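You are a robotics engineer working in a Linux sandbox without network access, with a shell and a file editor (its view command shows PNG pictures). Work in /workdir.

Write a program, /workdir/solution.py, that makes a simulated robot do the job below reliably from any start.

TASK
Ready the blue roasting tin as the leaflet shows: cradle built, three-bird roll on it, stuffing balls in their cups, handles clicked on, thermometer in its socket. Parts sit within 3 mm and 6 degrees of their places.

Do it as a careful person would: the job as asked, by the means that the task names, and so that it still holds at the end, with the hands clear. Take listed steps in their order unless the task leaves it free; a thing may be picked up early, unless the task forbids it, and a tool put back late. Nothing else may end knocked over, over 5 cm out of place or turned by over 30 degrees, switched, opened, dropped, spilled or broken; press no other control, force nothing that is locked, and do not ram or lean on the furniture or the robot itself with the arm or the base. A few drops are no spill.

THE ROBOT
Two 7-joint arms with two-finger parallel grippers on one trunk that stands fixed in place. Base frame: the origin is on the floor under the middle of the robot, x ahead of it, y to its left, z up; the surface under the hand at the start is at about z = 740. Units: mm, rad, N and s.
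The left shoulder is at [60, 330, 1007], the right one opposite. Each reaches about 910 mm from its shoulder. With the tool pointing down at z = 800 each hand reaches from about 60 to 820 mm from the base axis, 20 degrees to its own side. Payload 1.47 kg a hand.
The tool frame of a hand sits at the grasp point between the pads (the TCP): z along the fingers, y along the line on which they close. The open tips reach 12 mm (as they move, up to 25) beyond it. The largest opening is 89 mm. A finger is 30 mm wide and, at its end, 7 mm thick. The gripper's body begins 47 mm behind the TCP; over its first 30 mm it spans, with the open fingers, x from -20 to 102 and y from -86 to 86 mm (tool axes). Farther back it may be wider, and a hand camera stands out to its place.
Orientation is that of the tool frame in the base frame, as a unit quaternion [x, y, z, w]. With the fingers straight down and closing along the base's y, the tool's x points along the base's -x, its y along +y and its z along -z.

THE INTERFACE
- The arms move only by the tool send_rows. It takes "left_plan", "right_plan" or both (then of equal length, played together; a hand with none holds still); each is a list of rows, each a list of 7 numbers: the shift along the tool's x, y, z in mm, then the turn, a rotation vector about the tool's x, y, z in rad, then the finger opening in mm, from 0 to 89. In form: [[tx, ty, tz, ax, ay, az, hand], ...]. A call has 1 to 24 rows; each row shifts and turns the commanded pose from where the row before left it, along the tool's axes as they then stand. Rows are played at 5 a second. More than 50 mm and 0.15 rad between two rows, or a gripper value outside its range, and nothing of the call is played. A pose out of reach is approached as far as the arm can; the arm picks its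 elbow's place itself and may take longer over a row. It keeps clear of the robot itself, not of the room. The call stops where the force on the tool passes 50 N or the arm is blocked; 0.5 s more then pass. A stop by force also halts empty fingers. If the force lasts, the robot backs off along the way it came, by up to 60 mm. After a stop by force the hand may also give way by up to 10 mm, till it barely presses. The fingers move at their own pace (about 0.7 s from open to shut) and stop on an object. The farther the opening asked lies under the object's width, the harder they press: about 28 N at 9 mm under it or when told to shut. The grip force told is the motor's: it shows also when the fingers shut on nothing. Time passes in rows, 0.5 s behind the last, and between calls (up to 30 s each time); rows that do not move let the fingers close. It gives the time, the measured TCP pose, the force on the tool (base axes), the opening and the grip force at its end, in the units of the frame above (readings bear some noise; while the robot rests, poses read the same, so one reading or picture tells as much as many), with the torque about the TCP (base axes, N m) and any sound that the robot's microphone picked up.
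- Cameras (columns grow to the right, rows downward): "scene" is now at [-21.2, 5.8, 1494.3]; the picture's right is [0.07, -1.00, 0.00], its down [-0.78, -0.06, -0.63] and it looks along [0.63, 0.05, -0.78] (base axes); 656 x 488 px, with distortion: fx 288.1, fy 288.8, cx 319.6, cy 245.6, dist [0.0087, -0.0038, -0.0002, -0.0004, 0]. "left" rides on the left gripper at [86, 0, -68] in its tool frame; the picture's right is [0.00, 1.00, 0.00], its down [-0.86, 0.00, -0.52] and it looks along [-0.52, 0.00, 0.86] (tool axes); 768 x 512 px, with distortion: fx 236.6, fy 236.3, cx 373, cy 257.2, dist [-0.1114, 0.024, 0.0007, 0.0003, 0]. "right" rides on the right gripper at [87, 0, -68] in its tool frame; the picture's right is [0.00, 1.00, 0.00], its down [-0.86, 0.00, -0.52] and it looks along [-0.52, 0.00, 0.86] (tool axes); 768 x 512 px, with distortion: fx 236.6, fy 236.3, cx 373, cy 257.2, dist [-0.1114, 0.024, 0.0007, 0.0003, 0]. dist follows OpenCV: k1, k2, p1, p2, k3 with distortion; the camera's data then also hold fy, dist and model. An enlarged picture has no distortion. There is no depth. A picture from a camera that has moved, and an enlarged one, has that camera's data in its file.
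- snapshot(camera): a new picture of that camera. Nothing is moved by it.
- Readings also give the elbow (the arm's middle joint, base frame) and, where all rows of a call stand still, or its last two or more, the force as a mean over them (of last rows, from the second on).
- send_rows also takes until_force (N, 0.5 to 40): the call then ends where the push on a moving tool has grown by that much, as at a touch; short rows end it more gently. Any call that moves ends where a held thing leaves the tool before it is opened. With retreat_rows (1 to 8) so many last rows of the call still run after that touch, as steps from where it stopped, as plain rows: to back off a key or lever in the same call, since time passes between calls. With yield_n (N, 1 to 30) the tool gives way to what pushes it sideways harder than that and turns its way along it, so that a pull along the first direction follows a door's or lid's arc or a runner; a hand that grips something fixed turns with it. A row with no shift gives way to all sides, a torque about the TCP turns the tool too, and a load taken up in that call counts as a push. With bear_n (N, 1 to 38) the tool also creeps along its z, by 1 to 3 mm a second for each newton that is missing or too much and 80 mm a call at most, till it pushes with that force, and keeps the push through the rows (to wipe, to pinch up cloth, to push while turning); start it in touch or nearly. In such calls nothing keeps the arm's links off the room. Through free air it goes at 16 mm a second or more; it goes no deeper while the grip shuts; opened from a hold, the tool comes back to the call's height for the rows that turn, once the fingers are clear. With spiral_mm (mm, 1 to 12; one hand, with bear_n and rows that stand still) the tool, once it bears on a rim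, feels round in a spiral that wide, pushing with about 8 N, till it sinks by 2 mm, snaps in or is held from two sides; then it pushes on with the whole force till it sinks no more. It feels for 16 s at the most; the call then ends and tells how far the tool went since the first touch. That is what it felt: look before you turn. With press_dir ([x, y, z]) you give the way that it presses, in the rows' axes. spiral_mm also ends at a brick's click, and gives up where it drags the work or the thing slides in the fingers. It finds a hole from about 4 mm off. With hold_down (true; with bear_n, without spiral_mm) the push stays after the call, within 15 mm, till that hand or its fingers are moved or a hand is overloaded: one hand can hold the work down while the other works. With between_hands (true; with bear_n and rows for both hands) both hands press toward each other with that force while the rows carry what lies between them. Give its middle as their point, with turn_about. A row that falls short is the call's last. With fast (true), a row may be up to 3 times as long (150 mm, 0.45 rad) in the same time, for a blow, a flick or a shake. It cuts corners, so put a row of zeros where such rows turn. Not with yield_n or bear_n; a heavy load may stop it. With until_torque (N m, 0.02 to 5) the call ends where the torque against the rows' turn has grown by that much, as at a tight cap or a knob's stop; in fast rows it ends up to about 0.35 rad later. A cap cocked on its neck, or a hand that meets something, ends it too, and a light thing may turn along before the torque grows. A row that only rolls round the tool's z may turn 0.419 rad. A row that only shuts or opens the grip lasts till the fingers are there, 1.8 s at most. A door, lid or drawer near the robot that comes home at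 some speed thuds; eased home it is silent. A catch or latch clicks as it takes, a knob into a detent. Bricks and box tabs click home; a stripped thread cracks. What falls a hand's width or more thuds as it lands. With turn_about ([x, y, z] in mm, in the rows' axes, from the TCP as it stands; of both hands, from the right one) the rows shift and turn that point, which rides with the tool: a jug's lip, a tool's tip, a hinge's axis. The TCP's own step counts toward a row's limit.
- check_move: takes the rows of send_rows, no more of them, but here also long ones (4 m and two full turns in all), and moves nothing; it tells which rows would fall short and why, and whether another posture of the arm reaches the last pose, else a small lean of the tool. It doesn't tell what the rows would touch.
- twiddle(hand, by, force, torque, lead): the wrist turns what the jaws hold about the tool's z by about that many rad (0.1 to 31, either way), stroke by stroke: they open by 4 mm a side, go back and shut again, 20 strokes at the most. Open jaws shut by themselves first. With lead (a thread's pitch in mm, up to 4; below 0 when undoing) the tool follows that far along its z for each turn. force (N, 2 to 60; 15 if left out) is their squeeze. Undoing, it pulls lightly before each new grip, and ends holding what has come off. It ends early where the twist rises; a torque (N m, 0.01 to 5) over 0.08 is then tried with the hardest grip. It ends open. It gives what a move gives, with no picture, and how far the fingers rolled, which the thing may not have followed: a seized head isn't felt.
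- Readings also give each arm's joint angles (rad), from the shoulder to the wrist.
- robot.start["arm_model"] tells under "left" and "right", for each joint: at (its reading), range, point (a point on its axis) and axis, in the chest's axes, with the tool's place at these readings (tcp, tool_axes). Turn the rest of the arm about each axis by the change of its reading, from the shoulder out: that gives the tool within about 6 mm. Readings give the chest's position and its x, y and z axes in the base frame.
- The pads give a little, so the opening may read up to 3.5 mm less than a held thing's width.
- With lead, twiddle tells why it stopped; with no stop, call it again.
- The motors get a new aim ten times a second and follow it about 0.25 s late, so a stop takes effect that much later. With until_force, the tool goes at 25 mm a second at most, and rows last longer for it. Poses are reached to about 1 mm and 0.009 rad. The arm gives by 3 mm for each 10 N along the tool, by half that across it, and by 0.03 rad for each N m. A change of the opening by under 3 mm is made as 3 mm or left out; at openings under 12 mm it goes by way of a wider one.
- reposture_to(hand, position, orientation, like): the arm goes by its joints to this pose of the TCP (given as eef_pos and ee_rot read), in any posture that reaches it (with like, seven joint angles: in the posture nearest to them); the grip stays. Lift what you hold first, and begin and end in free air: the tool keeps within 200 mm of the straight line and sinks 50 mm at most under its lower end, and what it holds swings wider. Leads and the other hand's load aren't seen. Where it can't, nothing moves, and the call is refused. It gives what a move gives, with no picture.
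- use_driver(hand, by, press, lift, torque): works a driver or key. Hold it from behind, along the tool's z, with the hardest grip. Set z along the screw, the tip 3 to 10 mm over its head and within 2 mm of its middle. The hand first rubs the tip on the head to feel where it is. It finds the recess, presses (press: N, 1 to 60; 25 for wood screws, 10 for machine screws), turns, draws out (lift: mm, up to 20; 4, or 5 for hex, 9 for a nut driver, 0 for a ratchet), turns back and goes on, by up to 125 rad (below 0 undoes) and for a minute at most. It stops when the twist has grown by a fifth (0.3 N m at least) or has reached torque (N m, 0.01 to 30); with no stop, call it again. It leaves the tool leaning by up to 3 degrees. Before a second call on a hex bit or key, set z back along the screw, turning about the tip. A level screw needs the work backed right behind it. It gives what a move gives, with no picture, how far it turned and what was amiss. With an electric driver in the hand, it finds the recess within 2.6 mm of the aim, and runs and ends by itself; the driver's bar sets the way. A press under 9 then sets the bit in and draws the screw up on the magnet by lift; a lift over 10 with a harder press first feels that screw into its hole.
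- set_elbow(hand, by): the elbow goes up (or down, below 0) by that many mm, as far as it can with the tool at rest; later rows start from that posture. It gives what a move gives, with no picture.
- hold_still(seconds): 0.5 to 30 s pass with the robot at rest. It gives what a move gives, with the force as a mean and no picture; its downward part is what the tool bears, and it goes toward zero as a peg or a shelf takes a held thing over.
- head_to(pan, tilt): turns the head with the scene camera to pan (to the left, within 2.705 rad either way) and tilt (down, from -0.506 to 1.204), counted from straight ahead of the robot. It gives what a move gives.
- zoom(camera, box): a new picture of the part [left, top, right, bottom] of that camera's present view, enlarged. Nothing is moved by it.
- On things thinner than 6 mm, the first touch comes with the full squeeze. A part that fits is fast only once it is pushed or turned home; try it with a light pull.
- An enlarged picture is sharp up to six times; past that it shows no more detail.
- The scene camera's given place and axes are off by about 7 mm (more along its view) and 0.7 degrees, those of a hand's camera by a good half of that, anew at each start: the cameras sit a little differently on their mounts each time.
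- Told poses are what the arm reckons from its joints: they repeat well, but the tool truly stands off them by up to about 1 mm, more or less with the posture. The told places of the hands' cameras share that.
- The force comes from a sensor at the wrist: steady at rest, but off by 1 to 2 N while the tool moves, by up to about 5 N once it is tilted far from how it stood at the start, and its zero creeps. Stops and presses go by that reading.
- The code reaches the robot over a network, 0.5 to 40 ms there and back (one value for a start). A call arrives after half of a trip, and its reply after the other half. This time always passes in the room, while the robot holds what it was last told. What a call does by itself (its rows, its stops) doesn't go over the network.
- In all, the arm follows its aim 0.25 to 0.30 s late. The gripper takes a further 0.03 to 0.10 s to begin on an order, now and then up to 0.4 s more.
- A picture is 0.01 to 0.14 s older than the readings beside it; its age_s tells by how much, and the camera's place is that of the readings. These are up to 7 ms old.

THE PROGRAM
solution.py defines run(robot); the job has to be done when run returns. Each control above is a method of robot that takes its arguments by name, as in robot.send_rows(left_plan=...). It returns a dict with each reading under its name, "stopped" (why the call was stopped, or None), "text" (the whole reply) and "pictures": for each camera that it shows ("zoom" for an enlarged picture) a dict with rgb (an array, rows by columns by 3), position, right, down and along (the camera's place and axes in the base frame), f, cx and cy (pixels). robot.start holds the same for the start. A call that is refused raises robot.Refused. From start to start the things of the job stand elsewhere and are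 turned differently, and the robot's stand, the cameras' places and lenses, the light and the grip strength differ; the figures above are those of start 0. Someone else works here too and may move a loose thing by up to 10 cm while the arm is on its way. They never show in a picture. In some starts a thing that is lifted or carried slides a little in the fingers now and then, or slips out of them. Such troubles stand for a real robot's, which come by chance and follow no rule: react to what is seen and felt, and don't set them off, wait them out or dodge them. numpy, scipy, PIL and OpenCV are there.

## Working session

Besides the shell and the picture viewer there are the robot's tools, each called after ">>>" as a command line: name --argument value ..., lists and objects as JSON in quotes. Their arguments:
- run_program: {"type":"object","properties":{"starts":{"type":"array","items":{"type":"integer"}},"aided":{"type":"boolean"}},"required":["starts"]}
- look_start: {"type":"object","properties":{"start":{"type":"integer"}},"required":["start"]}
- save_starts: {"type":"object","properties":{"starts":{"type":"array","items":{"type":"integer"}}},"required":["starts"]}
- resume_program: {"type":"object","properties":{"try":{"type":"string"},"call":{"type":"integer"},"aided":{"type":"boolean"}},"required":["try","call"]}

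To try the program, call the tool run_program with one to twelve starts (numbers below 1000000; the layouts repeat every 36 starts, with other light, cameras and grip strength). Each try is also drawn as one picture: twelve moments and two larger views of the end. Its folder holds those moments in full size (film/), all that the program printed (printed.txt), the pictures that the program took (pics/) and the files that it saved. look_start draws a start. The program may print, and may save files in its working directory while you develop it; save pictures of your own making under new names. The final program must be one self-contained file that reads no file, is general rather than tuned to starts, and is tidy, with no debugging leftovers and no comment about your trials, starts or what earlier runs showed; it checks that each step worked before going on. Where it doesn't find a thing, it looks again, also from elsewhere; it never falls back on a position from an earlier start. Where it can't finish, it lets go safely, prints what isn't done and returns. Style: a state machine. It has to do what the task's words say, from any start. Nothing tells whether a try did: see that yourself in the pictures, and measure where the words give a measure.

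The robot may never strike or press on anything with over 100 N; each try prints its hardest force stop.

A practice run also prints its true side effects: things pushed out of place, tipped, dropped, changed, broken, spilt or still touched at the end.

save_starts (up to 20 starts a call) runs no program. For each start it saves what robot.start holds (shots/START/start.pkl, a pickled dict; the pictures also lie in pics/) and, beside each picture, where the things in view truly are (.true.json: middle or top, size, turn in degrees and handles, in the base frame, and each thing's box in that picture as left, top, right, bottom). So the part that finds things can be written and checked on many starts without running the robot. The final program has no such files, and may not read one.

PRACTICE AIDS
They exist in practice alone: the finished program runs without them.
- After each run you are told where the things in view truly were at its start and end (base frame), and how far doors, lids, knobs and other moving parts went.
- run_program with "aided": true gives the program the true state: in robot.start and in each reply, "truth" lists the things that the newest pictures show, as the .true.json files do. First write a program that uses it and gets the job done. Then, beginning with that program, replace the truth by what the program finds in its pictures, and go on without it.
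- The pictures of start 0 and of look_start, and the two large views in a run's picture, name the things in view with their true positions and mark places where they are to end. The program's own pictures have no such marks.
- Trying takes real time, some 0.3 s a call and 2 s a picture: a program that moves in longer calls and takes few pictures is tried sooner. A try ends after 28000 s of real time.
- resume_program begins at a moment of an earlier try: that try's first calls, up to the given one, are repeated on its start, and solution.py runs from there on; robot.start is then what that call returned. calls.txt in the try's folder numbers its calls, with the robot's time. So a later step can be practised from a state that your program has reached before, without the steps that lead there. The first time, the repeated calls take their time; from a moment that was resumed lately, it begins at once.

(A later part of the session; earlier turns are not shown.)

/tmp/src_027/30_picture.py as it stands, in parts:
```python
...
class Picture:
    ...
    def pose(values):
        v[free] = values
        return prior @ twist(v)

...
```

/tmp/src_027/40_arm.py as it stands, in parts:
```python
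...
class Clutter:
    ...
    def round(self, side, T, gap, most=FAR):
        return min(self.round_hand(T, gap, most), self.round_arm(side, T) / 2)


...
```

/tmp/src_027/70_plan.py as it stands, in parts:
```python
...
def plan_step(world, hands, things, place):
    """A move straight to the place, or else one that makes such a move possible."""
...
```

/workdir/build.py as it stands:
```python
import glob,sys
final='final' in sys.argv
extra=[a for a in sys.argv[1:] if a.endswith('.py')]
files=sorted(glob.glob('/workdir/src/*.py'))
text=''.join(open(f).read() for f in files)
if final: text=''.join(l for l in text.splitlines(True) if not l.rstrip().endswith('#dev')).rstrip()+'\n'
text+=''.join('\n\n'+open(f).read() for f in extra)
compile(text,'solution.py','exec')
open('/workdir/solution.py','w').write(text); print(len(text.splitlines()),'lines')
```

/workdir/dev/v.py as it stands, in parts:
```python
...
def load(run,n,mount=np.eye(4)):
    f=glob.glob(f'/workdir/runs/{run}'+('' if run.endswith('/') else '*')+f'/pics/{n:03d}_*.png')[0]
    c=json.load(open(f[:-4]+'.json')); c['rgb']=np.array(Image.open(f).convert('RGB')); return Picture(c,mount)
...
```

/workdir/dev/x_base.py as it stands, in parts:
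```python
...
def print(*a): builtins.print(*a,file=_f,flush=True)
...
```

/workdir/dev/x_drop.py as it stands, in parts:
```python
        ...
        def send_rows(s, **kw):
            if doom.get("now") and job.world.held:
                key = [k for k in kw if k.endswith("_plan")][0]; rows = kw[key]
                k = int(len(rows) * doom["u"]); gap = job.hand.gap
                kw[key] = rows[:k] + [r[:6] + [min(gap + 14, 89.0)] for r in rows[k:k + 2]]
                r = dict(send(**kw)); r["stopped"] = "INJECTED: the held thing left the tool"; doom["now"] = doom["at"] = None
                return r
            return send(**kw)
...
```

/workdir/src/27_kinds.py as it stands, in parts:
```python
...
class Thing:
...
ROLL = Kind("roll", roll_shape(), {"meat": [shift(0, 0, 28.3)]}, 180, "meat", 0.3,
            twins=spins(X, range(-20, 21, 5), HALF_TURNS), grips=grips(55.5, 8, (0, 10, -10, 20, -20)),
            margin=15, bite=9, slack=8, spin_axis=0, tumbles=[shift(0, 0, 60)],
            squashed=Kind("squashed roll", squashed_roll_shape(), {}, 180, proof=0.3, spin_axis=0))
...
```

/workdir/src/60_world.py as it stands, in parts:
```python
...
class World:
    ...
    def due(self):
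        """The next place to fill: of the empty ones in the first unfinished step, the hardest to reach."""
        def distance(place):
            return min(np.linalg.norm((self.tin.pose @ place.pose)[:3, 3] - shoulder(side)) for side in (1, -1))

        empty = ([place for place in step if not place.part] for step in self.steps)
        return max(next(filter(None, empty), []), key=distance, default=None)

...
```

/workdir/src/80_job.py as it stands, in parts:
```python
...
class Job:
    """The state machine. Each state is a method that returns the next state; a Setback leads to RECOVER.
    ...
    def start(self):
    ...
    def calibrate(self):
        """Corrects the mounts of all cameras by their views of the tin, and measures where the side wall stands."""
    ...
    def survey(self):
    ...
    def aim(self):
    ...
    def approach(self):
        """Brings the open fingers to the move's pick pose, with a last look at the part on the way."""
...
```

```bash
cd /workdir && python3 -c "
import pickle,numpy as np
np.set_printoptions(linewidth=200,suppress=True)
for s in (7,0,3):
    o=pickle.load(open(f'runs/032_start{s}/grip.pkl','rb'))
    for m in 'ABC':
        a=np.array([x for k,x in o if k==m])
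        print(s,m,'gap',np.median(a[:,:,1],0).round(1),'F',np.median(a[:,:,2],0).round(1),'Fmax',a[:,:,2].max(0))
        med=np.median(a,0)
        for i,x in enumerate(a):
            if np.abs(x[:,1]-med[:,1]).max()>1.6 or x[:,2].max()>7: print('      ',i,x[:,1],x[:,2],np.diff(x[:,0]).round(1))
"
```

```text
7 A gap [70.5 47.6 47.6 47.2] F [0.1 3.1 3.1 2.8] Fmax [ 0.2 13.7  6.5  6.9]
       5 [70.5 49.7 48.4 46.8] [0.2 8.9 3.5 2.6] [1.7 1.2 1.5]
       11 [70.5 50.4 47.6 47.2] [0.  1.3 2.9 2. ] [1.6 1.3 0.8]
       13 [70.5 49.7 47.6 47.2] [0.  1.9 3.7 2.5] [1.7 1.3 0.8]
       16 [70.5 45.2 45.2 45.2] [0.  3.7 3.  3.5] [1.2 0.8 0.7]
       19 [70.5 49.7 48.4 46.4] [0.  2.5 5.8 3.1] [1.7 1.3 1.6]
       21 [70.5 50.1 47.6 46.4] [0.1 1.3 4.4 2.4] [1.7 1.4 0.7]
       22 [70.5 45.6 45.2 45.6] [0.  3.9 3.2 3.6] [1.1 0.8 0.8]
       25 [70.5 44.9 44.9 44.9] [0.  3.4 3.4 3.3] [1.1 0.8 0.8]
       26 [70.5 49.7 46.4 46.4] [0.  4.  2.3 3. ] [1.7 0.7 0.8]
       27 [70.5 49.7 50.4 49.7] [0.  3.2 2.4 1.1] [1.6 1.2 1.3]
       34 [70.5 49.7 46.4 46.4] [0.1 1.8 2.9 2.6] [1.9 0.7 0.8]
       40 [70.5 43.2 48.4 49.1] [ 0.2 13.7  4.   5.4] [2.2 0.6 1. ]
       41 [70.9 46.  46.4 46.4] [0.  7.  2.6 2.7] [1.  1.3 0.8]
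       45 [70.5 45.2 44.9 44.9] [0.1 5.  3.8 3.7] [0.9 0.8 0.8]
       46 [70.5 49.7 48.4 47.2] [0.  4.9 5.1 2.3] [1.7 1.2 0.8]
       47 [70.9 49.1 46.8 46.8] [0.1 7.9 3.2 2.7] [1.6 0.8 0.8]
7 B gap [70.5 58.4 45.2 45.2 45.2] F [0.1 0.  3.8 3.5 3.3] Fmax [ 0.2  0.2 15.2  7.   6.6]
       0 [70.9 58.8 46.4 48.  48. ] [ 0.   0.2 15.2  6.8  6.1] [1.  1.6 0.7 1.4]
       1 [70.9 58.4 49.1 48.  46.8] [0.  0.  9.1 4.7 2.4] [1.  2.2 1.2 0.8]
       2 [70.5 58.4 48.8 48.  49.1] [0.1 0.  4.7 6.6 6.6] [1.  2.1 1.2 1.1]
       5 [70.9 58.8 48.8 49.1 47.2] [0.1 0.1 3.8 7.  3. ] [1.  2.1 1.1 0.7]
       8 [70.9 58.8 41.2 47.6 47.2] [ 0.   0.1 10.2  3.1  2.1] [0.9 1.5 0.7 0.8]
       11 [69.9 58.  47.2 48.8 46.4] [0.1 0.  5.2 2.7 3.2] [0.9 2.  1.1 0.8]
       12 [70.5 58.4 47.2 47.2 47.2] [0.1 0.1 4.6 2.1 2.2] [1.  2.1 1.  0.7]
       13 [69.9 58.  47.2 47.2 47.2] [0.  0.1 2.7 1.8 2.7] [1.  2.6 0.8 0.7]
       15 [70.9 58.8 47.6 49.1 48. ] [0.1 0.1 5.1 5.7 4.4] [1.  2.1 1.  1.2]
       18 [70.5 58.4 50.1 47.2 46.4] [0.  0.  1.6 4.2 2.3] [0.9 2.2 1.3 0.8]
       19 [70.5 58.4 49.1 46.8 47.2] [0.2 0.  2.  4.5 2.1] [1.  2.  1.3 1.4]
       20 [70.5 58.4 47.6 48.  47.2] [0.1 0.  3.7 3.8 2.1] [1.  2.  1.2 0.8]
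       24 [69.9 58.  48.  48.  48.4] [0.1 0.  2.1 6.7 4.5] [1.  2.1 1.3 1. ]
       33 [69.9 58.  47.2 47.2 47.2] [0.2 0.  2.9 2.3 2.4] [1.  2.1 0.8 0.8]
       36 [70.9 58.8 50.1 47.6 46.4] [0.  0.  1.9 5.1 2.9] [1.  2.1 1.3 0.8]
       42 [70.9 58.8 47.2 49.1 48.8] [0.  0.1 6.  6.5 4.9] [1.  2.1 1.  1.1]
       45 [70.9 58.8 47.6 46.4 46.4] [0.  0.  4.7 3.1 2.2] [0.9 2.  0.5 0.8]
7 C gap [69.9 58.  55.2 52.  49.7 47.6 46.8] F [0.  0.  0.1 0.1 2.2 3.5 3. ] Fmax [ 0.2  0.2  0.2  0.6  3.2 15.7  8.8]
       0 [70.5 58.4 55.2 52.4 50.4 50.1 46.8] [0.  0.  0.  0.5 2.1 2.1 5.3] [1.  1.3 0.7 1.3 1.4 1.4]
       1 [70.9 58.8 55.6 52.4 49.7 48.4 49.7] [0.  0.  0.  0.1 2.2 7.2 8.5] [0.9 1.3 1.4 0.7 1.3 1. ]
       2 [70.5 58.4 55.2 52.4 51.6 48.  49.1] [0.1 0.  0.1 0.6 0.1 6.8 5.4] [0.9 0.8 1.3 1.4 2.  1. ]
       5 [69.9 58.  55.2 52.4 49.1 50.1 47.6] [0.  0.1 0.  0.2 2.3 1.7 3.2] [1.  0.8 0.7 1.  1.3 1.3]
       6 [70.5 58.  55.2 52.4 49.1 48.  48.8] [0.1 0.1 0.  0.1 1.8 6.7 6.4] [1.  0.8 1.3 0.9 1.5 0.9]
       7 [70.5 58.4 55.6 52.8 49.7 48.  49.1] [0.  0.  0.1 0.  2.9 6.2 5.6] [0.9 1.3 0.8 1.3 1.5 1. ]
       8 [70.5 58.4 55.2 52.4 49.7 50.4 47.2] [0.  0.  0.  0.  1.9 1.3 2.5] [1.  1.3 0.7 1.4 1.4 1.3]
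       11 [69.9 58.  55.2 52.  50.8 45.2 45.2] [0.  0.1 0.1 0.  1.7 3.6 3.3] [1.  0.7 1.4 1.3 1.  0.7]
       15 [70.9 58.8 55.6 52.8 49.7 50.4 50.1] [0.  0.  0.1 0.  1.8 1.1 2.7] [1.  1.3 1.3 1.4 1.4 1.3]
       21 [69.9 58.  54.9 52.  49.1 49.1 50.1] [0.1 0.1 0.1 0.3 2.4 6.  1.3] [0.9 0.8 1.3 1.3 1.3 1.2]
       22 [69.9 58.  54.9 52.  50.1 49.7 46.4] [0.  0.1 0.1 0.  2.4 1.6 3. ] [1.  0.8 1.3 0.8 1.4 0.8]
       23 [70.9 58.8 56.  52.8 49.7 42.8 48.8] [ 0.1  0.1  0.1  0.   2.7 14.1  8.8] [1.  1.3 0.7 0.8 0.9 1. ]
       24 [70.5 58.4 55.6 52.4 50.4 43.6 48. ] [0.  0.1 0.  0.1 1.3 0.1 3.4] [0.9 1.4 0.7 1.5 0.9 0.5]
       26 [69.9 58.  55.2 52.  50.4 45.6 45.6] [0.  0.  0.  0.1 1.5 3.4 2.6] [1.  1.3 1.3 1.3 1.  0.8]
       28 [70.9 58.8 56.  52.8 49.7 50.1 47.2] [0.1 0.  0.1 0.  2.5 1.3 2.6] [0.9 0.8 1.3 1.3 1.5 1.3]
       29 [69.9 58.  54.9 52.  49.7 47.6 46.4] [0.1 0.1 0.1 0.1 1.4 1.3 8.3] [1.  1.3 1.3 0.8 1.4 1.3]
       30 [69.9 58.  55.2 52.  49.7 45.6 45.6] [0.  0.  0.1 0.4 2.1 2.4 2.7] [0.9 1.4 1.3 1.3 1.  0.7]
       31 [69.9 58.  54.9 52.  50.8 45.2 45.2] [0.  0.1 0.  0.1 3.2 3.9 3.7] [1.4 0.7 1.4 1.2 0.7 0.8]
       33 [69.9 58.  55.2 52.  50.4 50.1 46.8] [0.  0.1 0.  0.1 3.2 2.1 4.8] [0.9 1.4 1.3 1.3 1.3 1.3]
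       34 [69.9 58.  54.9 52.  50.1 48.4 48.4] [0.  0.  0.  0.  2.  4.  7.1] [1.  1.3 1.3 1.4 1.3 1. ]
       35 [69.9 58.  54.9 52.  50.1 45.6 45.6] [0.  0.1 0.  0.  2.  3.2 3.1] [1.  1.3 1.3 1.4 0.9 0.8]
       38 [70.9 58.8 55.6 52.8 49.1 42.4 48. ] [ 0.   0.   0.   0.1  2.2 13.   3.3] [1.  1.3 1.4 0.7 0.8 0.6]
       39 [69.9 58.  54.9 52.  50.1 44.5 46.8] [ 0.1  0.1  0.   0.   1.5 15.7  4.8] [1.  1.3 1.4 1.3 0.8 0.6]
       41 [69.9 58.  54.9 52.  50.4 50.1 46.8] [0.  0.  0.  0.6 2.3 1.6 4.2] [1.  1.3 1.3 1.4 1.3 1.4]
       42 [70.5 58.4 55.6 52.4 49.1 45.6 45.6] [0.1 0.  0.1 0.1 2.4 3.2 2.6] [1.  1.3 1.4 1.3 1.  0.7]
       43 [69.9 58.  54.9 52.  50.1 45.6 45.6] [0.1 0.  0.1 0.  2.4 3.5 3.8] [0.9 0.8 1.3 1.3 1.  0.8]
       46 [70.9 58.8 55.6 52.8 49.7 45.6 45.6] [0.2 0.1 0.1 0.  2.2 3.5 3. ] [1.  1.3 0.8 1.3 1.  0.8]
       47 [69.9 58.  55.2 52.  49.7 49.7 48. ] [0.1 0.1 0.1 0.  2.1 7.6 3.6] [1.  1.3 1.3 0.8 1.5 1.2]
       49 [70.9 58.8 55.6 52.8 49.1 50.1 48.8] [0.1 0.  0.  0.  1.6 1.8 7.7] [1.  1.3 1.3 1.4 1.3 1.3]
0 A gap [70.1 48.1 48.1 48.1] F [0.  4.9 4.8 4.8] Fmax [0.3 6.  5.6 6. ]
0 B gap [70.3 58.4 48.1 48.1 48.1] F [0.  0.1 4.8 4.6 4.6] Fmax [0.2 0.2 6.  6.  5.6]
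0 C gap [70.3 58.4 56.1 53.1 50.4 48.1 48.1] F [0.1 0.  2.2 2.6 2.9 4.6 4.6] Fmax [ 0.2  0.6 14.6 15.8  3.8  5.6  5.3]
       0 [70.8 58.8 53.5 48.7 50.4 48.1 48.1] [ 0.1  0.1 12.4 15.8  3.   4.4  4.4] [0.9 1.3 1.2 1.2 0.9 0.8]
       4 [70.8 58.8 53.5 53.1 50.  48.1 48.1] [ 0.   0.1 14.6  1.7  3.5  4.8  4.4] [0.9 0.8 1.2 1.  0.9 0.8]
       29 [70.8 58.8 56.1 54.8 50.  47.7 47.7] [0.1 0.  0.1 3.6 3.1 4.2 4.5] [0.9 1.6 1.6 1.7 1.7 0.8]
3 A gap [70.5 48.1 48.1 48.1] F [0.  4.8 4.6 4.6] Fmax [0.2 5.7 5.3 5.5]
3 B gap [70.5 58.5 48.1 48.1 48.1] F [0.  0.1 4.6 4.5 4.6] Fmax [0.2 0.3 5.6 5.6 5.3]
3 C gap [70.5 58.5 55.9 53.6 50.4 48.1 48.1] F [0.1 0.1 2.2 2.5 2.7 4.5 4.4] Fmax [ 0.2  0.2 15.   3.1  4.2  5.3  5.4]
       22 [70.7 58.8 54.3 51.2 50.4 48.1 48.1] [0.1 0.1 8.9 2.5 3.2 4.3 4.5] [0.9 0.7 0.7 1.8 0.9 0.8]
       43 [70.7 58.8 53.6 53.6 50.4 48.1 48.1] [ 0.   0.1 15.   1.4  2.6  4.3  4.5] [0.9 0.8 1.3 0.7 1.  0.7]
```

```bash
cd /workdir && cat > dev/x_pinch.py <<'E'
def run(robot):
    job = Job(robot)
    job.start(); job.calibrate(); job.survey()
    world = job.world
    for step in world.steps[:4]:
        for place in step: place.part = Thing(place.kind, world.tin.pose @ place.pose)
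    job.move = plan_step(world, job.hands, [t for t in world.loose if t.kind is ROLL], world.due())
    job.aim(); job.approach()
    hand, out = job.hand, []
    def rows(*gs, **kw):
        r = robot.send_rows(**{hand.name + "_plan": [[0, 0, 0, 0, 0, 0, g] for g in gs]}, **kw)
        return (r['t'], r[hand.name + '_finger_gap'], r[hand.name + '_gripper_force'])
    for k in range(30):
        for wide, shut in ((89, 46.5), (70.5, 45.3), (70.5, 46.5), (62, 46.5), (70.5, 48)):
            out.append(((wide, shut), [rows(wide), rows(shut), rows(shut)]))
        pickle.dump(out, open('grip.pkl', 'wb'))
    rows(70.5)
E
python3 build.py dev/x_pinch.py
```

```text
2385 lines
```

>>> run_program --starts '[7,14,17,5,43,39]'

```text
start 7: the program ran to its end; ended at 579 s after 506 calls; force stops 0; side effects: roast roll broken; picture: runs/033_start7/film.png
truly, at the start (base frame, mm): blue roasting tin middle [546.0, 175.0, 758.0], turned -2.0 degrees; cradle frame middle [548.0, 472.0, 791.0], turned -91.0 degrees; cradle frame middle [547.0, 424.0, 791.0], turned -91.0 degrees; cradle rod middle [655.0, 512.0, 759.0], turned -90.0 degrees; cradle rod middle [687.0, 512.0, 759.0], turned -90.0 degrees; cradle rod middle [719.0, 512.0, 759.0], turned -90.0 degrees; cradle rod middle [751.0, 512.0, 759.0], turned -90.0 degrees; cradle rod middle [783.0, 512.0, 759.0], turned -90.0 degrees; three-bird roll middle [679.0, -90.0, 772.0], turned -90.0 degrees; stuffing ball middle [776.0, 34.0, 755.0], turned -5.0 degrees; stuffing ball middle [594.0, -65.0, 759.0], turned 101.0 degrees; stuffing ball middle [384.0, -97.0, 755.0], turned -47.0 degrees; stuffing ball middle [345.0, -158.0, 755.0], turned -84.0 degrees; stuffing ball middle [787.0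, -64.0, 755.0], turned -175.0 degrees; stuffing ball middle [825.0, -150.0, 755.0], turned -67.0 degrees; stuffing ball middle [437.0, -36.0, 755.0], turned -128.0 degrees
truly, at the end (base frame, mm): blue roasting tin middle [546.0, 175.0, 758.0], turned -2.0 degrees; cradle frame middle [548.0, 472.0, 791.0], turned -91.0 degrees; cradle frame middle [547.0, 424.0, 791.0], turned -91.0 degrees; cradle rod middle [655.0, 512.0, 759.0], turned -90.0 degrees; cradle rod middle [687.0, 512.0, 759.0], turned -90.0 degrees; cradle rod middle [719.0, 512.0, 759.0], turned -90.0 degrees; cradle rod middle [751.0, 512.0, 759.0], turned -90.0 degrees; cradle rod middle [783.0, 512.0, 759.0], turned -90.0 degrees; three-bird roll middle [678.0, -87.0, 772.0], turned -91.0 degrees; stuffing ball middle [776.0, 34.0, 755.0], turned -5.0 degrees; stuffing ball middle [622.0, -46.0, 759.0], turned 129.0 degrees; stuffing ball middle [384.0, -97.0, 755.0], turned -47.0 degrees; stuffing ball middle [345.0, -158.0, 755.0], turned -84.0 degrees; stuffing ball middle [787.0, -64.0, 755.0], turned -175.0 degrees; stuffing ball middle [825.0, -150.0, 755.0], turned -67.0 degrees; stuffing ball middle [437.0, -36.0, 755.0], turned -128.0 degrees

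start 14: the program ran to its end; ended at 559 s after 507 calls; force stops 0; side effects: roast roll broken; picture: runs/033_start14/film.png
truly, at the start (base frame, mm): blue roasting tin middle [615.0, 60.0, 758.0], turned -90.0 degrees; cradle frame middle [558.0, 309.0, 791.0], turned -89.0 degrees; cradle frame middle [559.0, 261.0, 791.0], turned -89.0 degrees; cradle rod middle [659.0, 336.0, 759.0], turned -89.0 degrees; cradle rod middle [691.0, 337.0, 759.0], turned -89.0 degrees; cradle rod middle [723.0, 337.0, 759.0], turned -89.0 degrees; cradle rod middle [755.0, 338.0, 759.0], turned -89.0 degrees; cradle rod middle [787.0, 338.0, 759.0], turned -89.0 degrees; three-bird roll middle [679.0, -240.0, 772.0], turned -90.0 degrees; stuffing ball middle [535.0, -143.0, 759.0], turned -129.0 degrees; stuffing ball middle [354.0, -267.0, 755.0], turned -70.0 degrees; stuffing ball middle [350.0, -40.0, 755.0], turned -55.0 degrees; stuffing ball middle [411.0, -117.0, 755.0], turned 7.0 degrees; stuffing ball middle [414.0, 102.0, 755.0], turned 24.0 degrees; stuffing ball middle [435.0, -254.0, 755.0], turned -151.0 degrees; stuffing ball middle [615.0, -326.0, 759.0], turned 88.0 degrees
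truly, at the end (base frame, mm): blue roasting tin middle [615.0, 60.0, 758.0], turned -90.0 degrees; cradle frame middle [558.0, 309.0, 791.0], turned -89.0 degrees; cradle frame middle [559.0, 261.0, 791.0], turned -89.0 degrees; cradle rod middle [659.0, 336.0, 759.0], turned -89.0 degrees; cradle rod middle [691.0, 337.0, 759.0], turned -89.0 degrees; cradle rod middle [723.0, 337.0, 759.0], turned -89.0 degrees; cradle rod middle [755.0, 338.0, 759.0], turned -89.0 degrees; cradle rod middle [787.0, 338.0, 759.0], turned -89.0 degrees; three-bird roll middle [681.0, -239.0, 772.0], turned -89.0 degrees; stuffing ball middle [535.0, -143.0, 759.0], turned -129.0 degrees; stuffing ball middle [354.0, -267.0, 755.0], turned -70.0 degrees; stuffing ball middle [350.0, -40.0, 755.0], turned -55.0 degrees; stuffing ball middle [411.0, -117.0, 755.0], turned 7.0 degrees; stuffing ball middle [414.0, 102.0, 755.0], turned 24.0 degrees; stuffing ball middle [435.0, -254.0, 755.0], turned -151.0 degrees; stuffing ball middle [615.0, -326.0, 759.0], turned 88.0 degrees

start 17: the program ran to its end; ended at 517 s after 506 calls; force stops 0; side effects: none; picture: runs/033_start17/film.png
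truly, at the start (base frame, mm): blue roasting tin middle [521.0, 152.0, 758.0], turned 172.0 degrees; cradle frame middle [485.0, 389.0, 791.0], turned -60.0 degrees; cradle frame middle [509.0, 347.0, 791.0], turned -60.0 degrees; cradle rod middle [609.0, 424.0, 759.0], turned -87.0 degrees; cradle rod middle [641.0, 425.0, 759.0], turned -87.0 degrees; cradle rod middle [673.0, 427.0, 759.0], turned -87.0 degrees; cradle rod middle [705.0, 428.0, 759.0], turned -87.0 degrees; cradle rod middle [737.0, 430.0, 759.0], turned -87.0 degrees; three-bird roll middle [629.0, -140.0, 772.0], turned -90.0 degrees; stuffing ball middle [373.0, -132.0, 755.0], turned 90.0 degrees; stuffing ball middle [548.0, -55.0, 759.0], turned -78.0 degrees; stuffing ball middle [560.0, -153.0, 759.0], turned 122.0 degrees; stuffing ball middle [474.0, -231.0, 759.0], turned 176.0 degrees; stuffing ball middle [295.0, -185.0, 755.0], turned -148.0 degrees; stuffing ball middle [724.0, -147.0, 755.0], turned -97.0 degrees; stuffing ball middle [415.0, -33.0, 755.0], turned -22.0 degrees
truly, at the end (base frame, mm): blue roasting tin middle [521.0, 152.0, 758.0], turned 172.0 degrees; cradle frame middle [485.0, 389.0, 791.0], turned -60.0 degrees; cradle frame middle [509.0, 347.0, 791.0], turned -60.0 degrees; cradle rod middle [609.0, 424.0, 759.0], turned -87.0 degrees; cradle rod middle [641.0, 425.0, 759.0], turned -87.0 degrees; cradle rod middle [673.0, 427.0, 759.0], turned -87.0 degrees; cradle rod middle [705.0, 428.0, 759.0], turned -87.0 degrees; cradle rod middle [737.0, 430.0, 759.0], turned -87.0 degrees; three-bird roll middle [630.0, -139.0, 772.0], turned -90.0 degrees; stuffing ball middle [373.0, -132.0, 755.0], turned 90.0 degrees; stuffing ball middle [548.0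, -55.0, 759.0], turned -78.0 degrees; stuffing ball middle [560.0, -153.0, 759.0], turned 122.0 degrees; stuffing ball middle [474.0, -231.0, 759.0], turned 176.0 degrees; stuffing ball middle [295.0, -185.0, 755.0], turned -148.0 degrees; stuffing ball middle [724.0, -147.0, 755.0], turned -97.0 degrees; stuffing ball middle [415.0, -33.0, 755.0], turned -22.0 degrees

start 5: the program ran to its end; ended at 553 s after 507 calls; force stops 0; side effects: roast roll broken; picture: runs/033_start5/film.png
truly, at the start (base frame, mm): blue roasting tin middle [543.0, 64.0, 758.0], turned 90.0 degrees; cradle frame middle [503.0, 317.0, 791.0], turned -102.0 degrees; cradle frame middle [493.0, 270.0, 791.0], turned -102.0 degrees; cradle rod middle [607.0, 359.0, 759.0], turned -92.0 degrees; cradle rod middle [639.0, 358.0, 759.0], turned -92.0 degrees; cradle rod middle [671.0, 357.0, 759.0], turned -92.0 degrees; cradle rod middle [703.0, 355.0, 759.0], turned -92.0 degrees; cradle rod middle [735.0, 354.0, 759.0], turned -92.0 degrees; three-bird roll middle [633.0, -245.0, 772.0], turned -90.0 degrees; stuffing ball middle [336.0, -100.0, 755.0], turned -93.0 degrees; stuffing ball middle [342.0, -353.0, 755.0], turned -7.0 degrees; stuffing ball middle [515.0, -219.0, 759.0], turned -60.0 degrees; stuffing ball middle [474.0, -338.0, 759.0], turned 148.0 degrees; stuffing ball middle [383.0, -157.0, 755.0], turned 25.0 degrees; stuffing ball middle [310.0, -196.0, 755.0], turned 88.0 degrees; stuffing ball middle [773.0, -190.0, 755.0], turned 161.0 degrees
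truly, at the end (base frame, mm): blue roasting tin middle [543.0, 64.0, 758.0], turned 90.0 degrees; cradle frame middle [503.0, 317.0, 791.0], turned -102.0 degrees; cradle frame middle [493.0, 270.0, 791.0], turned -102.0 degrees; cradle rod middle [607.0, 359.0, 759.0], turned -92.0 degrees; cradle rod middle [639.0, 358.0, 759.0], turned -92.0 degrees; cradle rod middle [671.0, 357.0, 759.0], turned -92.0 degrees; cradle rod middle [703.0, 355.0, 759.0], turned -92.0 degrees; cradle rod middle [735.0, 354.0, 759.0], turned -92.0 degrees; three-bird roll middle [633.0, -245.0, 772.0], turned -90.0 degrees; stuffing ball middle [336.0, -100.0, 755.0], turned -93.0 degrees; stuffing ball middle [342.0, -353.0, 755.0], turned -7.0 degrees; stuffing ball middle [516.0, -219.0, 759.0], turned -60.0 degrees; stuffing ball middle [474.0, -338.0, 759.0], turned 148.0 degrees; stuffing ball middle [383.0, -157.0, 755.0], turned 25.0 degrees; stuffing ball middle [310.0, -196.0, 755.0], turned 88.0 degrees; stuffing ball middle [773.0, -190.0, 755.0], turned 161.0 degrees

start 43: the program ran to its end; ended at 542 s after 507 calls; force stops 0; side effects: roast roll broken; picture: runs/033_start43/film.png
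truly, at the start (base frame, mm): blue roasting tin middle [546.0, 175.0, 758.0], turned -2.0 degrees; cradle frame middle [548.0, 472.0, 791.0], turned -91.0 degrees; cradle frame middle [546.0, 424.0, 791.0], turned -91.0 degrees; cradle rod middle [655.0, 513.0, 759.0], turned -90.0 degrees; cradle rod middle [687.0, 513.0, 759.0], turned -90.0 degrees; cradle rod middle [719.0, 512.0, 759.0], turned -90.0 degrees; cradle rod middle [751.0, 512.0, 759.0], turned -90.0 degrees; cradle rod middle [783.0, 512.0, 759.0], turned -90.0 degrees; three-bird roll middle [679.0, -90.0, 772.0], turned -90.0 degrees; stuffing ball middle [776.0, 34.0, 755.0], turned -5.0 degrees; stuffing ball middle [594.0, -65.0, 759.0], turned 101.0 degrees; stuffing ball middle [384.0, -97.0, 755.0], turned -47.0 degrees; stuffing ball middle [345.0, -158.0, 755.0], turned -84.0 degrees; stuffing ball middle [787.0, -64.0, 755.0], turned -175.0 degrees; stuffing ball middle [825.0, -149.0, 755.0], turned -67.0 degrees; stuffing ball middle [437.0, -35.0, 755.0], turned -128.0 degrees
truly, at the end (base frame, mm): blue roasting tin middle [546.0, 175.0, 758.0], turned -2.0 degrees; cradle frame middle [548.0, 472.0, 791.0], turned -91.0 degrees; cradle frame middle [546.0, 424.0, 791.0], turned -91.0 degrees; cradle rod middle [655.0, 513.0, 759.0], turned -90.0 degrees; cradle rod middle [687.0, 513.0, 759.0], turned -90.0 degrees; cradle rod middle [719.0, 512.0, 759.0], turned -90.0 degrees; cradle rod middle [751.0, 512.0, 759.0], turned -90.0 degrees; cradle rod middle [783.0, 512.0, 759.0], turned -90.0 degrees; three-bird roll middle [678.0, -91.0, 772.0], turned -90.0 degrees; stuffing ball middle [776.0, 34.0, 755.0], turned -5.0 degrees; stuffing ball middle [594.0, -65.0,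 759.0], turned 101.0 degrees; stuffing ball middle [384.0, -97.0, 755.0], turned -47.0 degrees; stuffing ball middle [345.0, -158.0, 755.0], turned -84.0 degrees; stuffing ball middle [787.0, -64.0, 755.0], turned -175.0 degrees; stuffing ball middle [825.0, -149.0, 755.0], turned -67.0 degrees; stuffing ball middle [437.0, -35.0, 755.0], turned -128.0 degrees

start 39: the program ran to its end; ended at 512 s after 506 calls; force stops 0; side effects: none; picture: runs/033_start39/film.png
truly, at the start (base frame, mm): blue roasting tin middle [519.0, 159.0, 758.0], turned 1.0 degrees; cradle frame middle [422.0, 404.0, 791.0], turned -70.0 degrees; cradle frame middle [438.0, 359.0, 791.0], turned -70.0 degrees; cradle rod middle [595.0, 500.0, 759.0], turned -95.0 degrees; cradle rod middle [627.0, 498.0, 759.0], turned -95.0 degrees; cradle rod middle [659.0, 495.0, 759.0], turned -95.0 degrees; cradle rod middle [691.0, 492.0, 759.0], turned -95.0 degrees; cradle rod middle [723.0, 490.0, 759.0], turned -95.0 degrees; three-bird roll middle [629.0, -140.0, 772.0], turned -90.0 degrees; stuffing ball middle [715.0, -37.0, 755.0], turned 151.0 degrees; stuffing ball middle [504.0, -198.0, 759.0], turned -146.0 degrees; stuffing ball middle [366.0, -83.0, 755.0], turned 26.0 degrees; stuffing ball middle [429.0, -112.0, 755.0], turned -11.0 degrees; stuffing ball middle [618.0, 12.0, 755.0], turned 107.0 degrees; stuffing ball middle [373.0, -9.0, 755.0], turned -86.0 degrees; stuffing ball middle [792.0, -113.0, 755.0], turned -23.0 degrees
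truly, at the end (base frame, mm): blue roasting tin middle [519.0, 159.0, 758.0], turned 1.0 degrees; cradle frame middle [422.0, 404.0, 791.0], turned -70.0 degrees; cradle frame middle [438.0, 359.0, 791.0], turned -70.0 degrees; cradle rod middle [595.0, 500.0, 759.0], turned -95.0 degrees; cradle rod middle [627.0, 498.0, 759.0], turned -95.0 degrees; cradle rod middle [659.0, 495.0, 759.0], turned -95.0 degrees; cradle rod middle [691.0, 492.0, 759.0], turned -95.0 degrees; cradle rod middle [723.0, 490.0, 759.0], turned -95.0 degrees; three-bird roll middle [629.0, -136.0, 772.0], turned -90.0 degrees; stuffing ball middle [715.0, -37.0, 755.0], turned 151.0 degrees; stuffing ball middle [504.0, -198.0, 759.0], turned -146.0 degrees; stuffing ball middle [366.0, -83.0, 755.0], turned 26.0 degrees; stuffing ball middle [429.0, -112.0, 755.0], turned -11.0 degrees; stuffing ball middle [618.0, 12.0, 755.0], turned 107.0 degrees; stuffing ball middle [373.0, -9.0, 755.0], turned -86.0 degrees; stuffing ball middle [792.0, -113.0, 755.0], turned -23.0 degrees
```

```bash
cd /workdir && python3 -c "
import pickle,numpy as np
np.set_printoptions(linewidth=200,suppress=True)
for s in (7,14,17,5,43,39):
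    o=pickle.load(open(f'runs/033_start{s}/grip.pkl','rb'))
    print('start',s)
    for m in dict(o):
        a=np.array([x for k,x in o if k==m])
        print('  ',m,'first',a[0,1:,1],a[0,1:,2],'med',np.median(a[:,1:,1],0).round(1),np.median(a[:,1:,2],0).round(1),'min gap',a[:,:,1].min(), 'Fmax',a[:,:,2].max(), 'slow',(np.diff(a[:,:,0])[:,1]>0.9).sum())
    n=0
    for i,(m,x) in enumerate(o):
        x=np.array(x)
        if (x[2,0]-x[1,0]>0.9 or x[:,2].max()>7.5 or abs(x[1,1]-x[2,1])>0.8) and n<6: n+=1; print('       ',i,m,x[1:,1],x[1:,2],np.diff(x[:,0]).round(1))
"
```

```text
start 7
   (89, 46.5) first [48.  48.4] [7.6 3.2] med [47.6 47.2] [2.9 2.7] min gap 41.6 Fmax 15.4 slow 6
   (70.5, 45.3) first [48.8 47.6] [2.7 5.2] med [46.4 46.4] [3.6 3.2] min gap 41.6 Fmax 18.5 slow 9
   (70.5, 46.5) first [47.6 47.6] [2.7 3. ] med [47.6 47.4] [2.7 2.5] min gap 43.9 Fmax 16.3 slow 5
   (62, 46.5) first [47.2 47.6] [4.4 6.3] med [47.6 47.6] [2.4 2.6] min gap 42.8 Fmax 15.1 slow 4
   (70.5, 48) first [48.8 48.8] [3.1 2.4] med [48.8 48.8] [2.3 2.3] min gap 46.0 Fmax 15.3 slow 1
        0 (89, 46.5) [48.  48.4] [7.6 3.2] [1.9 1.2]
        1 (70.5, 45.3) [48.8 47.6] [2.7 5.2] [1.8 1.2]
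        3 (62, 46.5) [47.2 47.6] [4.4 6.3] [1.7 1. ]
        5 (89, 46.5) [47.2 49.1] [5.3 5.2] [1.7 0.9]
        8 (62, 46.5) [42.8 47.6] [12.7  6.7] [1.2 0.6]
        11 (70.5, 45.3) [41.6 46.8] [13.4  6.4] [1.4 0.6]
start 14
   (89, 46.5) first [47.1 47.1] [5.5 5. ] med [46.8 46.8] [2.9 2.8] min gap 44.7 Fmax 6.2 slow 2
   (70.5, 45.3) first [46.8 46.8] [6.9 7.1] med [45.9 45.9] [3.5 3.3] min gap 43.2 Fmax 7.1 slow 1
   (70.5, 46.5) first [46.5 48.3] [14.5  4.8] med [47.  46.8] [3.  2.9] min gap 44.4 Fmax 14.5 slow 0
   (62, 46.5) first [47.1 47.1] [2.5 2.9] med [47.1 47.1] [2.8 2.8] min gap 45.3 Fmax 8.7 slow 1
   (70.5, 48) first [48.3 48.3] [2. 2.] med [47.7 47.7] [2.3 2.6] min gap 44.4 Fmax 3.4 slow 3
        2 (70.5, 46.5) [46.5 48.3] [14.5  4.8] [0.9 0.8]
        11 (70.5, 45.3) [45.9 46.5] [6.  3.5] [1.8 1.1]
        54 (70.5, 48) [49.2 48.3] [1.4 2.4] [1.6 1.3]
        58 (62, 46.5) [48.  47.1] [8.7 5.9] [1.9 0.8]
        60 (89, 46.5) [47.7 48. ] [2.7 3.8] [1.8 1. ]
        68 (62, 46.5) [47.1 45.6] [6.9 2.3] [1.6 0.7]
start 17
   (89, 46.5) first [48. 48.] [5.1 4.7] med [48.5 48.2] [4.8 4.5] min gap 47.5 Fmax 6.1 slow 0
   (70.5, 45.3) first [47.3 47.3] [6.2 5.8] med [47.3 47.3] [6.  5.6] min gap 46.8 Fmax 6.9 slow 0
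   (70.5, 46.5) first [48. 48.] [4.7 4.8] med [48. 48.] [4.9 4.6] min gap 47.5 Fmax 5.9 slow 0
   (62, 46.5) first [48.5 48.5] [4.2 4.1] med [48. 48.] [4.7 4.7] min gap 47.5 Fmax 5.6 slow 0
   (70.5, 48) first [49.7 49.2] [3.5 3.6] med [49.2 49.2] [3.8 3.7] min gap 48.0 Fmax 6.7 slow 6
        4 (70.5, 48) [49.7 49.2] [3.5 3.6] [1.1 1.3]
        54 (70.5, 48) [49.7 49.7] [3.5 4.7] [1.  1.2]
        74 (70.5, 48) [49.7 49.2] [3.8 4.1] [1.  1.2]
        79 (70.5, 48) [49.7 49.2] [3.3 3. ] [1.  1.3]
        99 (70.5, 48) [49.7 48. ] [4.2 6.7] [0.9 1.3]
        120 (89, 46.5) [48.7 47.5] [3.8 5.5] [1.2 0.7]
start 5
   (89, 46.5) first [47.5 47.5] [5. 5.] med [47.2 47.2] [2.8 2.8] min gap 42.0 Fmax 15.4 slow 0
   (70.5, 45.3) first [46.5 46.8] [4.  6.2] med [46.5 46.5] [3. 3.] min gap 45.2 Fmax 6.2 slow 2
   (70.5, 46.5) first [47.5 47.5] [5.4 5.3] med [47.2 47.4] [2.7 2.6] min gap 42.0 Fmax 15.3 slow 1
   (62, 46.5) first [47.5 47.5] [5.1 4.6] med [47.5 47.2] [2.9 2.8] min gap 46.5 Fmax 6.1 slow 2
   (70.5, 48) first [49.2 48.8] [4.1 3.4] med [48.5 48.5] [2.5 2.5] min gap 46.8 Fmax 12.1 slow 0
        5 (89, 46.5) [42.  47.2] [13.   5.9] [1.6 0.5]
        6 (70.5, 45.3) [46.8 45.5] [5.3 2.5] [1.9 0.8]
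        20 (89, 46.5) [43.5 47.5] [15.4  5.6] [1.2 0.6]
        21 (70.5, 45.3) [47.5 45.5] [4.6 3.2] [1.9 0.7]
        23 (62, 46.5) [48.5 47.2] [6.  2.4] [1.8 0.7]
        24 (70.5, 48) [46.8 50. ] [12.1  5.3] [0.9 0.6]
start 43
   (89, 46.5) first [48.1 48.1] [4.2 5.2] med [47.1 47.1] [2.8 2.8] min gap 46.0 Fmax 8.4 slow 0
   (70.5, 45.3) first [47.1 47.1] [5.7 5.8] med [46.4 46.4] [3.  3.2] min gap 40.9 Fmax 5.8 slow 2
   (70.5, 46.5) first [48.1 48.1] [4.6 5.2] med [47.7 47.1] [2.8 2.8] min gap 46.0 Fmax 5.2 slow 0
   (62, 46.5) first [47.7 46.4] [6.  3.8] med [47.1 47.1] [2.8 2.9] min gap 46.4 Fmax 6.0 slow 1
   (70.5, 48) first [47.1 48.8] [15.8  2.9] med [48.1 48.3] [2.7 2.4] min gap 46.7 Fmax 15.8 slow 0
        3 (62, 46.5) [47.7 46.4] [6.  3.8] [0.9 1.5]
        4 (70.5, 48) [47.1 48.8] [15.8  2.9] [1.  0.7]
        16 (70.5, 45.3) [46.  40.9] [3.8 0. ] [1.5 1.6]
        17 (70.5, 46.5) [48.8 46. ] [4.4 2.7] [1.7 0.8]
        35 (89, 46.5) [46.  48.5] [7.  5.4] [1.1 0.7]
        46 (70.5, 45.3) [47.1 45.6] [5.2 2.5] [1.9 1.3]
start 39
   (89, 46.5) first [48.6 48.6] [4.6 4.4] med [48.1 47.9] [4.8 4.6] min gap 47.5 Fmax 5.5 slow 0
   (70.5, 45.3) first [47.5 47.5] [5.2 5.7] med [47.1 47.1] [5.9 5.4] min gap 47.1 Fmax 6.6 slow 0
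   (70.5, 46.5) first [48.3 48.3] [4.9 5.2] med [47.9 47.9] [5.1 4.9] min gap 47.5 Fmax 5.7 slow 0
   (62, 46.5) first [47.9 47.9] [5.1 4.9] med [47.9 47.9] [4.9 4.8] min gap 47.5 Fmax 5.9 slow 0
   (70.5, 48) first [49.8 49.8] [4.  4.4] med [49.  49.8] [3.8 4. ] min gap 48.6 Fmax 4.8 slow 0
```

```bash
cd /workdir && cat > dev/x_pinch.py <<'E'
def run(robot):
    job = Job(robot)
    job.start(); job.calibrate(); job.survey()
    world = job.world
    for step in world.steps[:4]:
        for place in step: place.part = Thing(place.kind, world.tin.pose @ place.pose)
    job.move = plan_step(world, job.hands, [t for t in world.loose if t.kind is ROLL], world.due())
    job.aim(); job.approach()
    hand, out = job.hand, []
    def rows(*gs, wiggle=0.0, **kw):
        r = robot.send_rows(**{hand.name + "_plan": [[wiggle * (-1) ** i, 0, 0, 0, 0, 0, g] for i, g in enumerate(gs)]}, **kw)
        return (r['t'], r[hand.name + '_finger_gap'], r[hand.name + '_gripper_force'])
    def poll():
        r = robot.zoom(camera="scene", box=[0, 0, 20, 20])
        return (r.get('t'), r.get(hand.name + '_finger_gap'), r.get(hand.name + '_gripper_force'))
    print(poll())
    methods = {
        'M1': lambda: [rows(58.5), rows(55.5), rows(52.5), rows(49.5), rows(46.5), rows(46.5)],
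        'M2': lambda: [rows(46.5, 46.5, wiggle=0.3), rows(46.5, 46.5, wiggle=0.3), rows(46.5, 46.5, wiggle=0.3)],
        'M4': lambda: [rows(53.5), rows(50), rows(46.5), rows(46.5)],
    }
    x = world.tin.pose[0, 3]; y = world.tin.pose[1, 3]
    order = ['M1', 'M4', 'M2'] if y > 120 else ['M2', 'M1', 'M4']
    for name in order:
        for k in range(40):
            out.append((name, [rows(70.5)] + methods[name]()))
        pickle.dump(out, open('grip.pkl', 'wb'))
    rows(70.5)
E
python3 build.py dev/x_pinch.py
```

```text
2396 lines
```

>>> run_program --starts '[7,14,5,43]'

```text
start 7: the program ran to its end; ended at 807 s after 697 calls; force stops 0; side effects: roast roll broken; picture: runs/034_start7/film.png
truly, at the start (base frame, mm): blue roasting tin middle [546.0, 175.0, 758.0], turned -2.0 degrees; cradle frame middle [548.0, 472.0, 791.0], turned -91.0 degrees; cradle frame middle [547.0, 424.0, 791.0], turned -91.0 degrees; cradle rod middle [655.0, 512.0, 759.0], turned -90.0 degrees; cradle rod middle [687.0, 512.0, 759.0], turned -90.0 degrees; cradle rod middle [719.0, 512.0, 759.0], turned -90.0 degrees; cradle rod middle [751.0, 512.0, 759.0], turned -90.0 degrees; cradle rod middle [783.0, 512.0, 759.0], turned -90.0 degrees; three-bird roll middle [679.0, -90.0, 772.0], turned -90.0 degrees; stuffing ball middle [776.0, 34.0, 755.0], turned -5.0 degrees; stuffing ball middle [594.0, -65.0, 759.0], turned 101.0 degrees; stuffing ball middle [384.0, -97.0, 755.0], turned -47.0 degrees; stuffing ball middle [345.0, -158.0, 755.0], turned -84.0 degrees; stuffing ball middle [787.0, -64.0, 755.0], turned -175.0 degrees; stuffing ball middle [825.0, -150.0, 755.0], turned -67.0 degrees; stuffing ball middle [437.0, -36.0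, 755.0], turned -128.0 degrees
truly, at the end (base frame, mm): blue roasting tin middle [546.0, 175.0, 758.0], turned -2.0 degrees; cradle frame middle [548.0, 472.0, 791.0], turned -91.0 degrees; cradle frame middle [547.0, 424.0, 791.0], turned -91.0 degrees; cradle rod middle [655.0, 512.0, 759.0], turned -90.0 degrees; cradle rod middle [687.0, 512.0, 759.0], turned -90.0 degrees; cradle rod middle [719.0, 512.0, 759.0], turned -90.0 degrees; cradle rod middle [751.0, 512.0, 759.0], turned -90.0 degrees; cradle rod middle [783.0, 512.0, 759.0], turned -90.0 degrees; three-bird roll middle [679.0, -87.0, 772.0], turned -91.0 degrees; stuffing ball middle [776.0, 34.0, 755.0], turned -5.0 degrees; stuffing ball middle [595.0, -65.0, 759.0], turned 101.0 degrees; stuffing ball middle [384.0, -97.0, 755.0], turned -47.0 degrees; stuffing ball middle [345.0, -158.0, 755.0], turned -84.0 degrees; stuffing ball middle [787.0, -64.0, 755.0], turned -175.0 degrees; stuffing ball middle [825.0, -150.0, 755.0], turned -67.0 degrees; stuffing ball middle [437.0, -36.0, 755.0], turned -128.0 degrees
(None, None, None)

start 14: the program ran to its end; ended at 786 s after 698 calls; force stops 0; side effects: roast roll broken; picture: runs/034_start14/film.png
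truly, at the start (base frame, mm): blue roasting tin middle [615.0, 60.0, 758.0], turned -90.0 degrees; cradle frame middle [558.0, 309.0, 791.0], turned -89.0 degrees; cradle frame middle [559.0, 261.0, 791.0], turned -89.0 degrees; cradle rod middle [659.0, 336.0, 759.0], turned -89.0 degrees; cradle rod middle [691.0, 337.0, 759.0], turned -89.0 degrees; cradle rod middle [723.0, 337.0, 759.0], turned -89.0 degrees; cradle rod middle [755.0, 338.0, 759.0], turned -89.0 degrees; cradle rod middle [787.0, 338.0, 759.0], turned -89.0 degrees; three-bird roll middle [679.0, -240.0, 772.0], turned -90.0 degrees; stuffing ball middle [535.0, -143.0, 759.0], turned -129.0 degrees; stuffing ball middle [354.0, -267.0, 755.0], turned -70.0 degrees; stuffing ball middle [350.0, -40.0, 755.0], turned -55.0 degrees; stuffing ball middle [411.0, -117.0, 755.0], turned 7.0 degrees; stuffing ball middle [414.0, 102.0, 755.0], turned 24.0 degrees; stuffing ball middle [435.0, -254.0, 755.0], turned -151.0 degrees; stuffing ball middle [615.0, -326.0, 759.0], turned 88.0 degrees
truly, at the end (base frame, mm): blue roasting tin middle [615.0, 60.0, 758.0], turned -90.0 degrees; cradle frame middle [558.0, 309.0, 791.0], turned -89.0 degrees; cradle frame middle [559.0, 261.0, 791.0], turned -89.0 degrees; cradle rod middle [659.0, 336.0, 759.0], turned -89.0 degrees; cradle rod middle [691.0, 337.0, 759.0], turned -89.0 degrees; cradle rod middle [723.0, 337.0, 759.0], turned -89.0 degrees; cradle rod middle [755.0, 338.0, 759.0], turned -89.0 degrees; cradle rod middle [787.0, 338.0, 759.0], turned -89.0 degrees; three-bird roll middle [684.0, -237.0, 772.0], turned -90.0 degrees; stuffing ball middle [535.0, -143.0, 759.0], turned -129.0 degrees; stuffing ball middle [354.0,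 -267.0, 755.0], turned -70.0 degrees; stuffing ball middle [350.0, -40.0, 755.0], turned -55.0 degrees; stuffing ball middle [411.0, -117.0, 755.0], turned 7.0 degrees; stuffing ball middle [414.0, 102.0, 755.0], turned 24.0 degrees; stuffing ball middle [435.0, -254.0, 755.0], turned -151.0 degrees; stuffing ball middle [615.0, -326.0, 759.0], turned 88.0 degrees
(None, None, None)

start 5: the program ran to its end; ended at 783 s after 698 calls; force stops 0; side effects: roast roll broken; picture: runs/034_start5/film.png
truly, at the start (base frame, mm): blue roasting tin middle [543.0, 64.0, 758.0], turned 90.0 degrees; cradle frame middle [503.0, 317.0, 791.0], turned -102.0 degrees; cradle frame middle [493.0, 270.0, 791.0], turned -102.0 degrees; cradle rod middle [607.0, 359.0, 759.0], turned -92.0 degrees; cradle rod middle [639.0, 358.0, 759.0], turned -92.0 degrees; cradle rod middle [671.0, 357.0, 759.0], turned -92.0 degrees; cradle rod middle [703.0, 355.0, 759.0], turned -92.0 degrees; cradle rod middle [735.0, 354.0, 759.0], turned -92.0 degrees; three-bird roll middle [633.0, -245.0, 772.0], turned -90.0 degrees; stuffing ball middle [336.0, -100.0, 755.0], turned -93.0 degrees; stuffing ball middle [342.0, -353.0, 755.0], turned -7.0 degrees; stuffing ball middle [515.0, -219.0, 759.0], turned -60.0 degrees; stuffing ball middle [474.0, -338.0, 759.0], turned 148.0 degrees; stuffing ball middle [383.0, -157.0, 755.0], turned 25.0 degrees; stuffing ball middle [310.0, -196.0, 755.0], turned 88.0 degrees; stuffing ball middle [773.0, -190.0, 755.0], turned 161.0 degrees
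truly, at the end (base frame, mm): blue roasting tin middle [543.0, 64.0, 758.0], turned 90.0 degrees; cradle frame middle [503.0, 317.0, 791.0], turned -102.0 degrees; cradle frame middle [493.0, 270.0, 791.0], turned -102.0 degrees; cradle rod middle [607.0, 359.0, 759.0], turned -92.0 degrees; cradle rod middle [639.0, 358.0, 759.0], turned -92.0 degrees; cradle rod middle [671.0, 357.0, 759.0], turned -92.0 degrees; cradle rod middle [703.0, 355.0, 759.0], turned -92.0 degrees; cradle rod middle [735.0, 354.0, 759.0], turned -92.0 degrees; three-bird roll middle [631.0, -244.0, 772.0], turned -90.0 degrees; stuffing ball middle [336.0, -100.0, 755.0], turned -93.0 degrees; stuffing ball middle [342.0, -353.0, 755.0], turned -7.0 degrees; stuffing ball middle [516.0, -219.0, 759.0], turned -60.0 degrees; stuffing ball middle [474.0, -338.0, 759.0], turned 148.0 degrees; stuffing ball middle [383.0, -157.0, 755.0], turned 25.0 degrees; stuffing ball middle [310.0, -196.0, 755.0], turned 88.0 degrees; stuffing ball middle [773.0, -190.0, 755.0], turned 161.0 degrees
(None, None, None)

start 43: the program ran to its end; ended at 762 s after 698 calls; force stops 0; side effects: roast roll broken; picture: runs/034_start43/film.png
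truly, at the start (base frame, mm): blue roasting tin middle [546.0, 175.0, 758.0], turned -2.0 degrees; cradle frame middle [548.0, 472.0, 791.0], turned -91.0 degrees; cradle frame middle [546.0, 424.0, 791.0], turned -91.0 degrees; cradle rod middle [655.0, 513.0, 759.0], turned -90.0 degrees; cradle rod middle [687.0, 513.0, 759.0], turned -90.0 degrees; cradle rod middle [719.0, 512.0, 759.0], turned -90.0 degrees; cradle rod middle [751.0, 512.0, 759.0], turned -90.0 degrees; cradle rod middle [783.0, 512.0, 759.0], turned -90.0 degrees; three-bird roll middle [679.0, -90.0, 772.0], turned -90.0 degrees; stuffing ball middle [776.0, 34.0, 755.0], turned -5.0 degrees; stuffing ball middle [594.0, -65.0, 759.0], turned 101.0 degrees; stuffing ball middle [384.0, -97.0, 755.0], turned -47.0 degrees; stuffing ball middle [345.0, -158.0, 755.0], turned -84.0 degrees; stuffing ball middle [787.0, -64.0, 755.0], turned -175.0 degrees; stuffing ball middle [825.0, -149.0, 755.0], turned -67.0 degrees; stuffing ball middle [437.0, -35.0, 755.0], turned -128.0 degrees
truly, at the end (base frame, mm): blue roasting tin middle [546.0, 175.0, 758.0], turned -2.0 degrees; cradle frame middle [548.0, 472.0, 791.0], turned -91.0 degrees; cradle frame middle [546.0, 424.0, 791.0], turned -91.0 degrees; cradle rod middle [655.0, 513.0, 759.0], turned -90.0 degrees; cradle rod middle [687.0, 513.0, 759.0], turned -90.0 degrees; cradle rod middle [719.0, 512.0, 759.0], turned -90.0 degrees; cradle rod middle [751.0, 512.0, 759.0], turned -90.0 degrees; cradle rod middle [783.0, 512.0, 759.0], turned -90.0 degrees; three-bird roll middle [681.0, -88.0, 772.0], turned -91.0 degrees; stuffing ball middle [776.0, 34.0, 755.0], turned -5.0 degrees; stuffing ball middle [594.0, -65.0,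 759.0], turned 101.0 degrees; stuffing ball middle [384.0, -97.0, 755.0], turned -47.0 degrees; stuffing ball middle [345.0, -158.0, 755.0], turned -84.0 degrees; stuffing ball middle [787.0, -64.0, 755.0], turned -175.0 degrees; stuffing ball middle [825.0, -149.0, 755.0], turned -67.0 degrees; stuffing ball middle [437.0, -35.0, 755.0], turned -128.0 degrees
(None, None, None)
```

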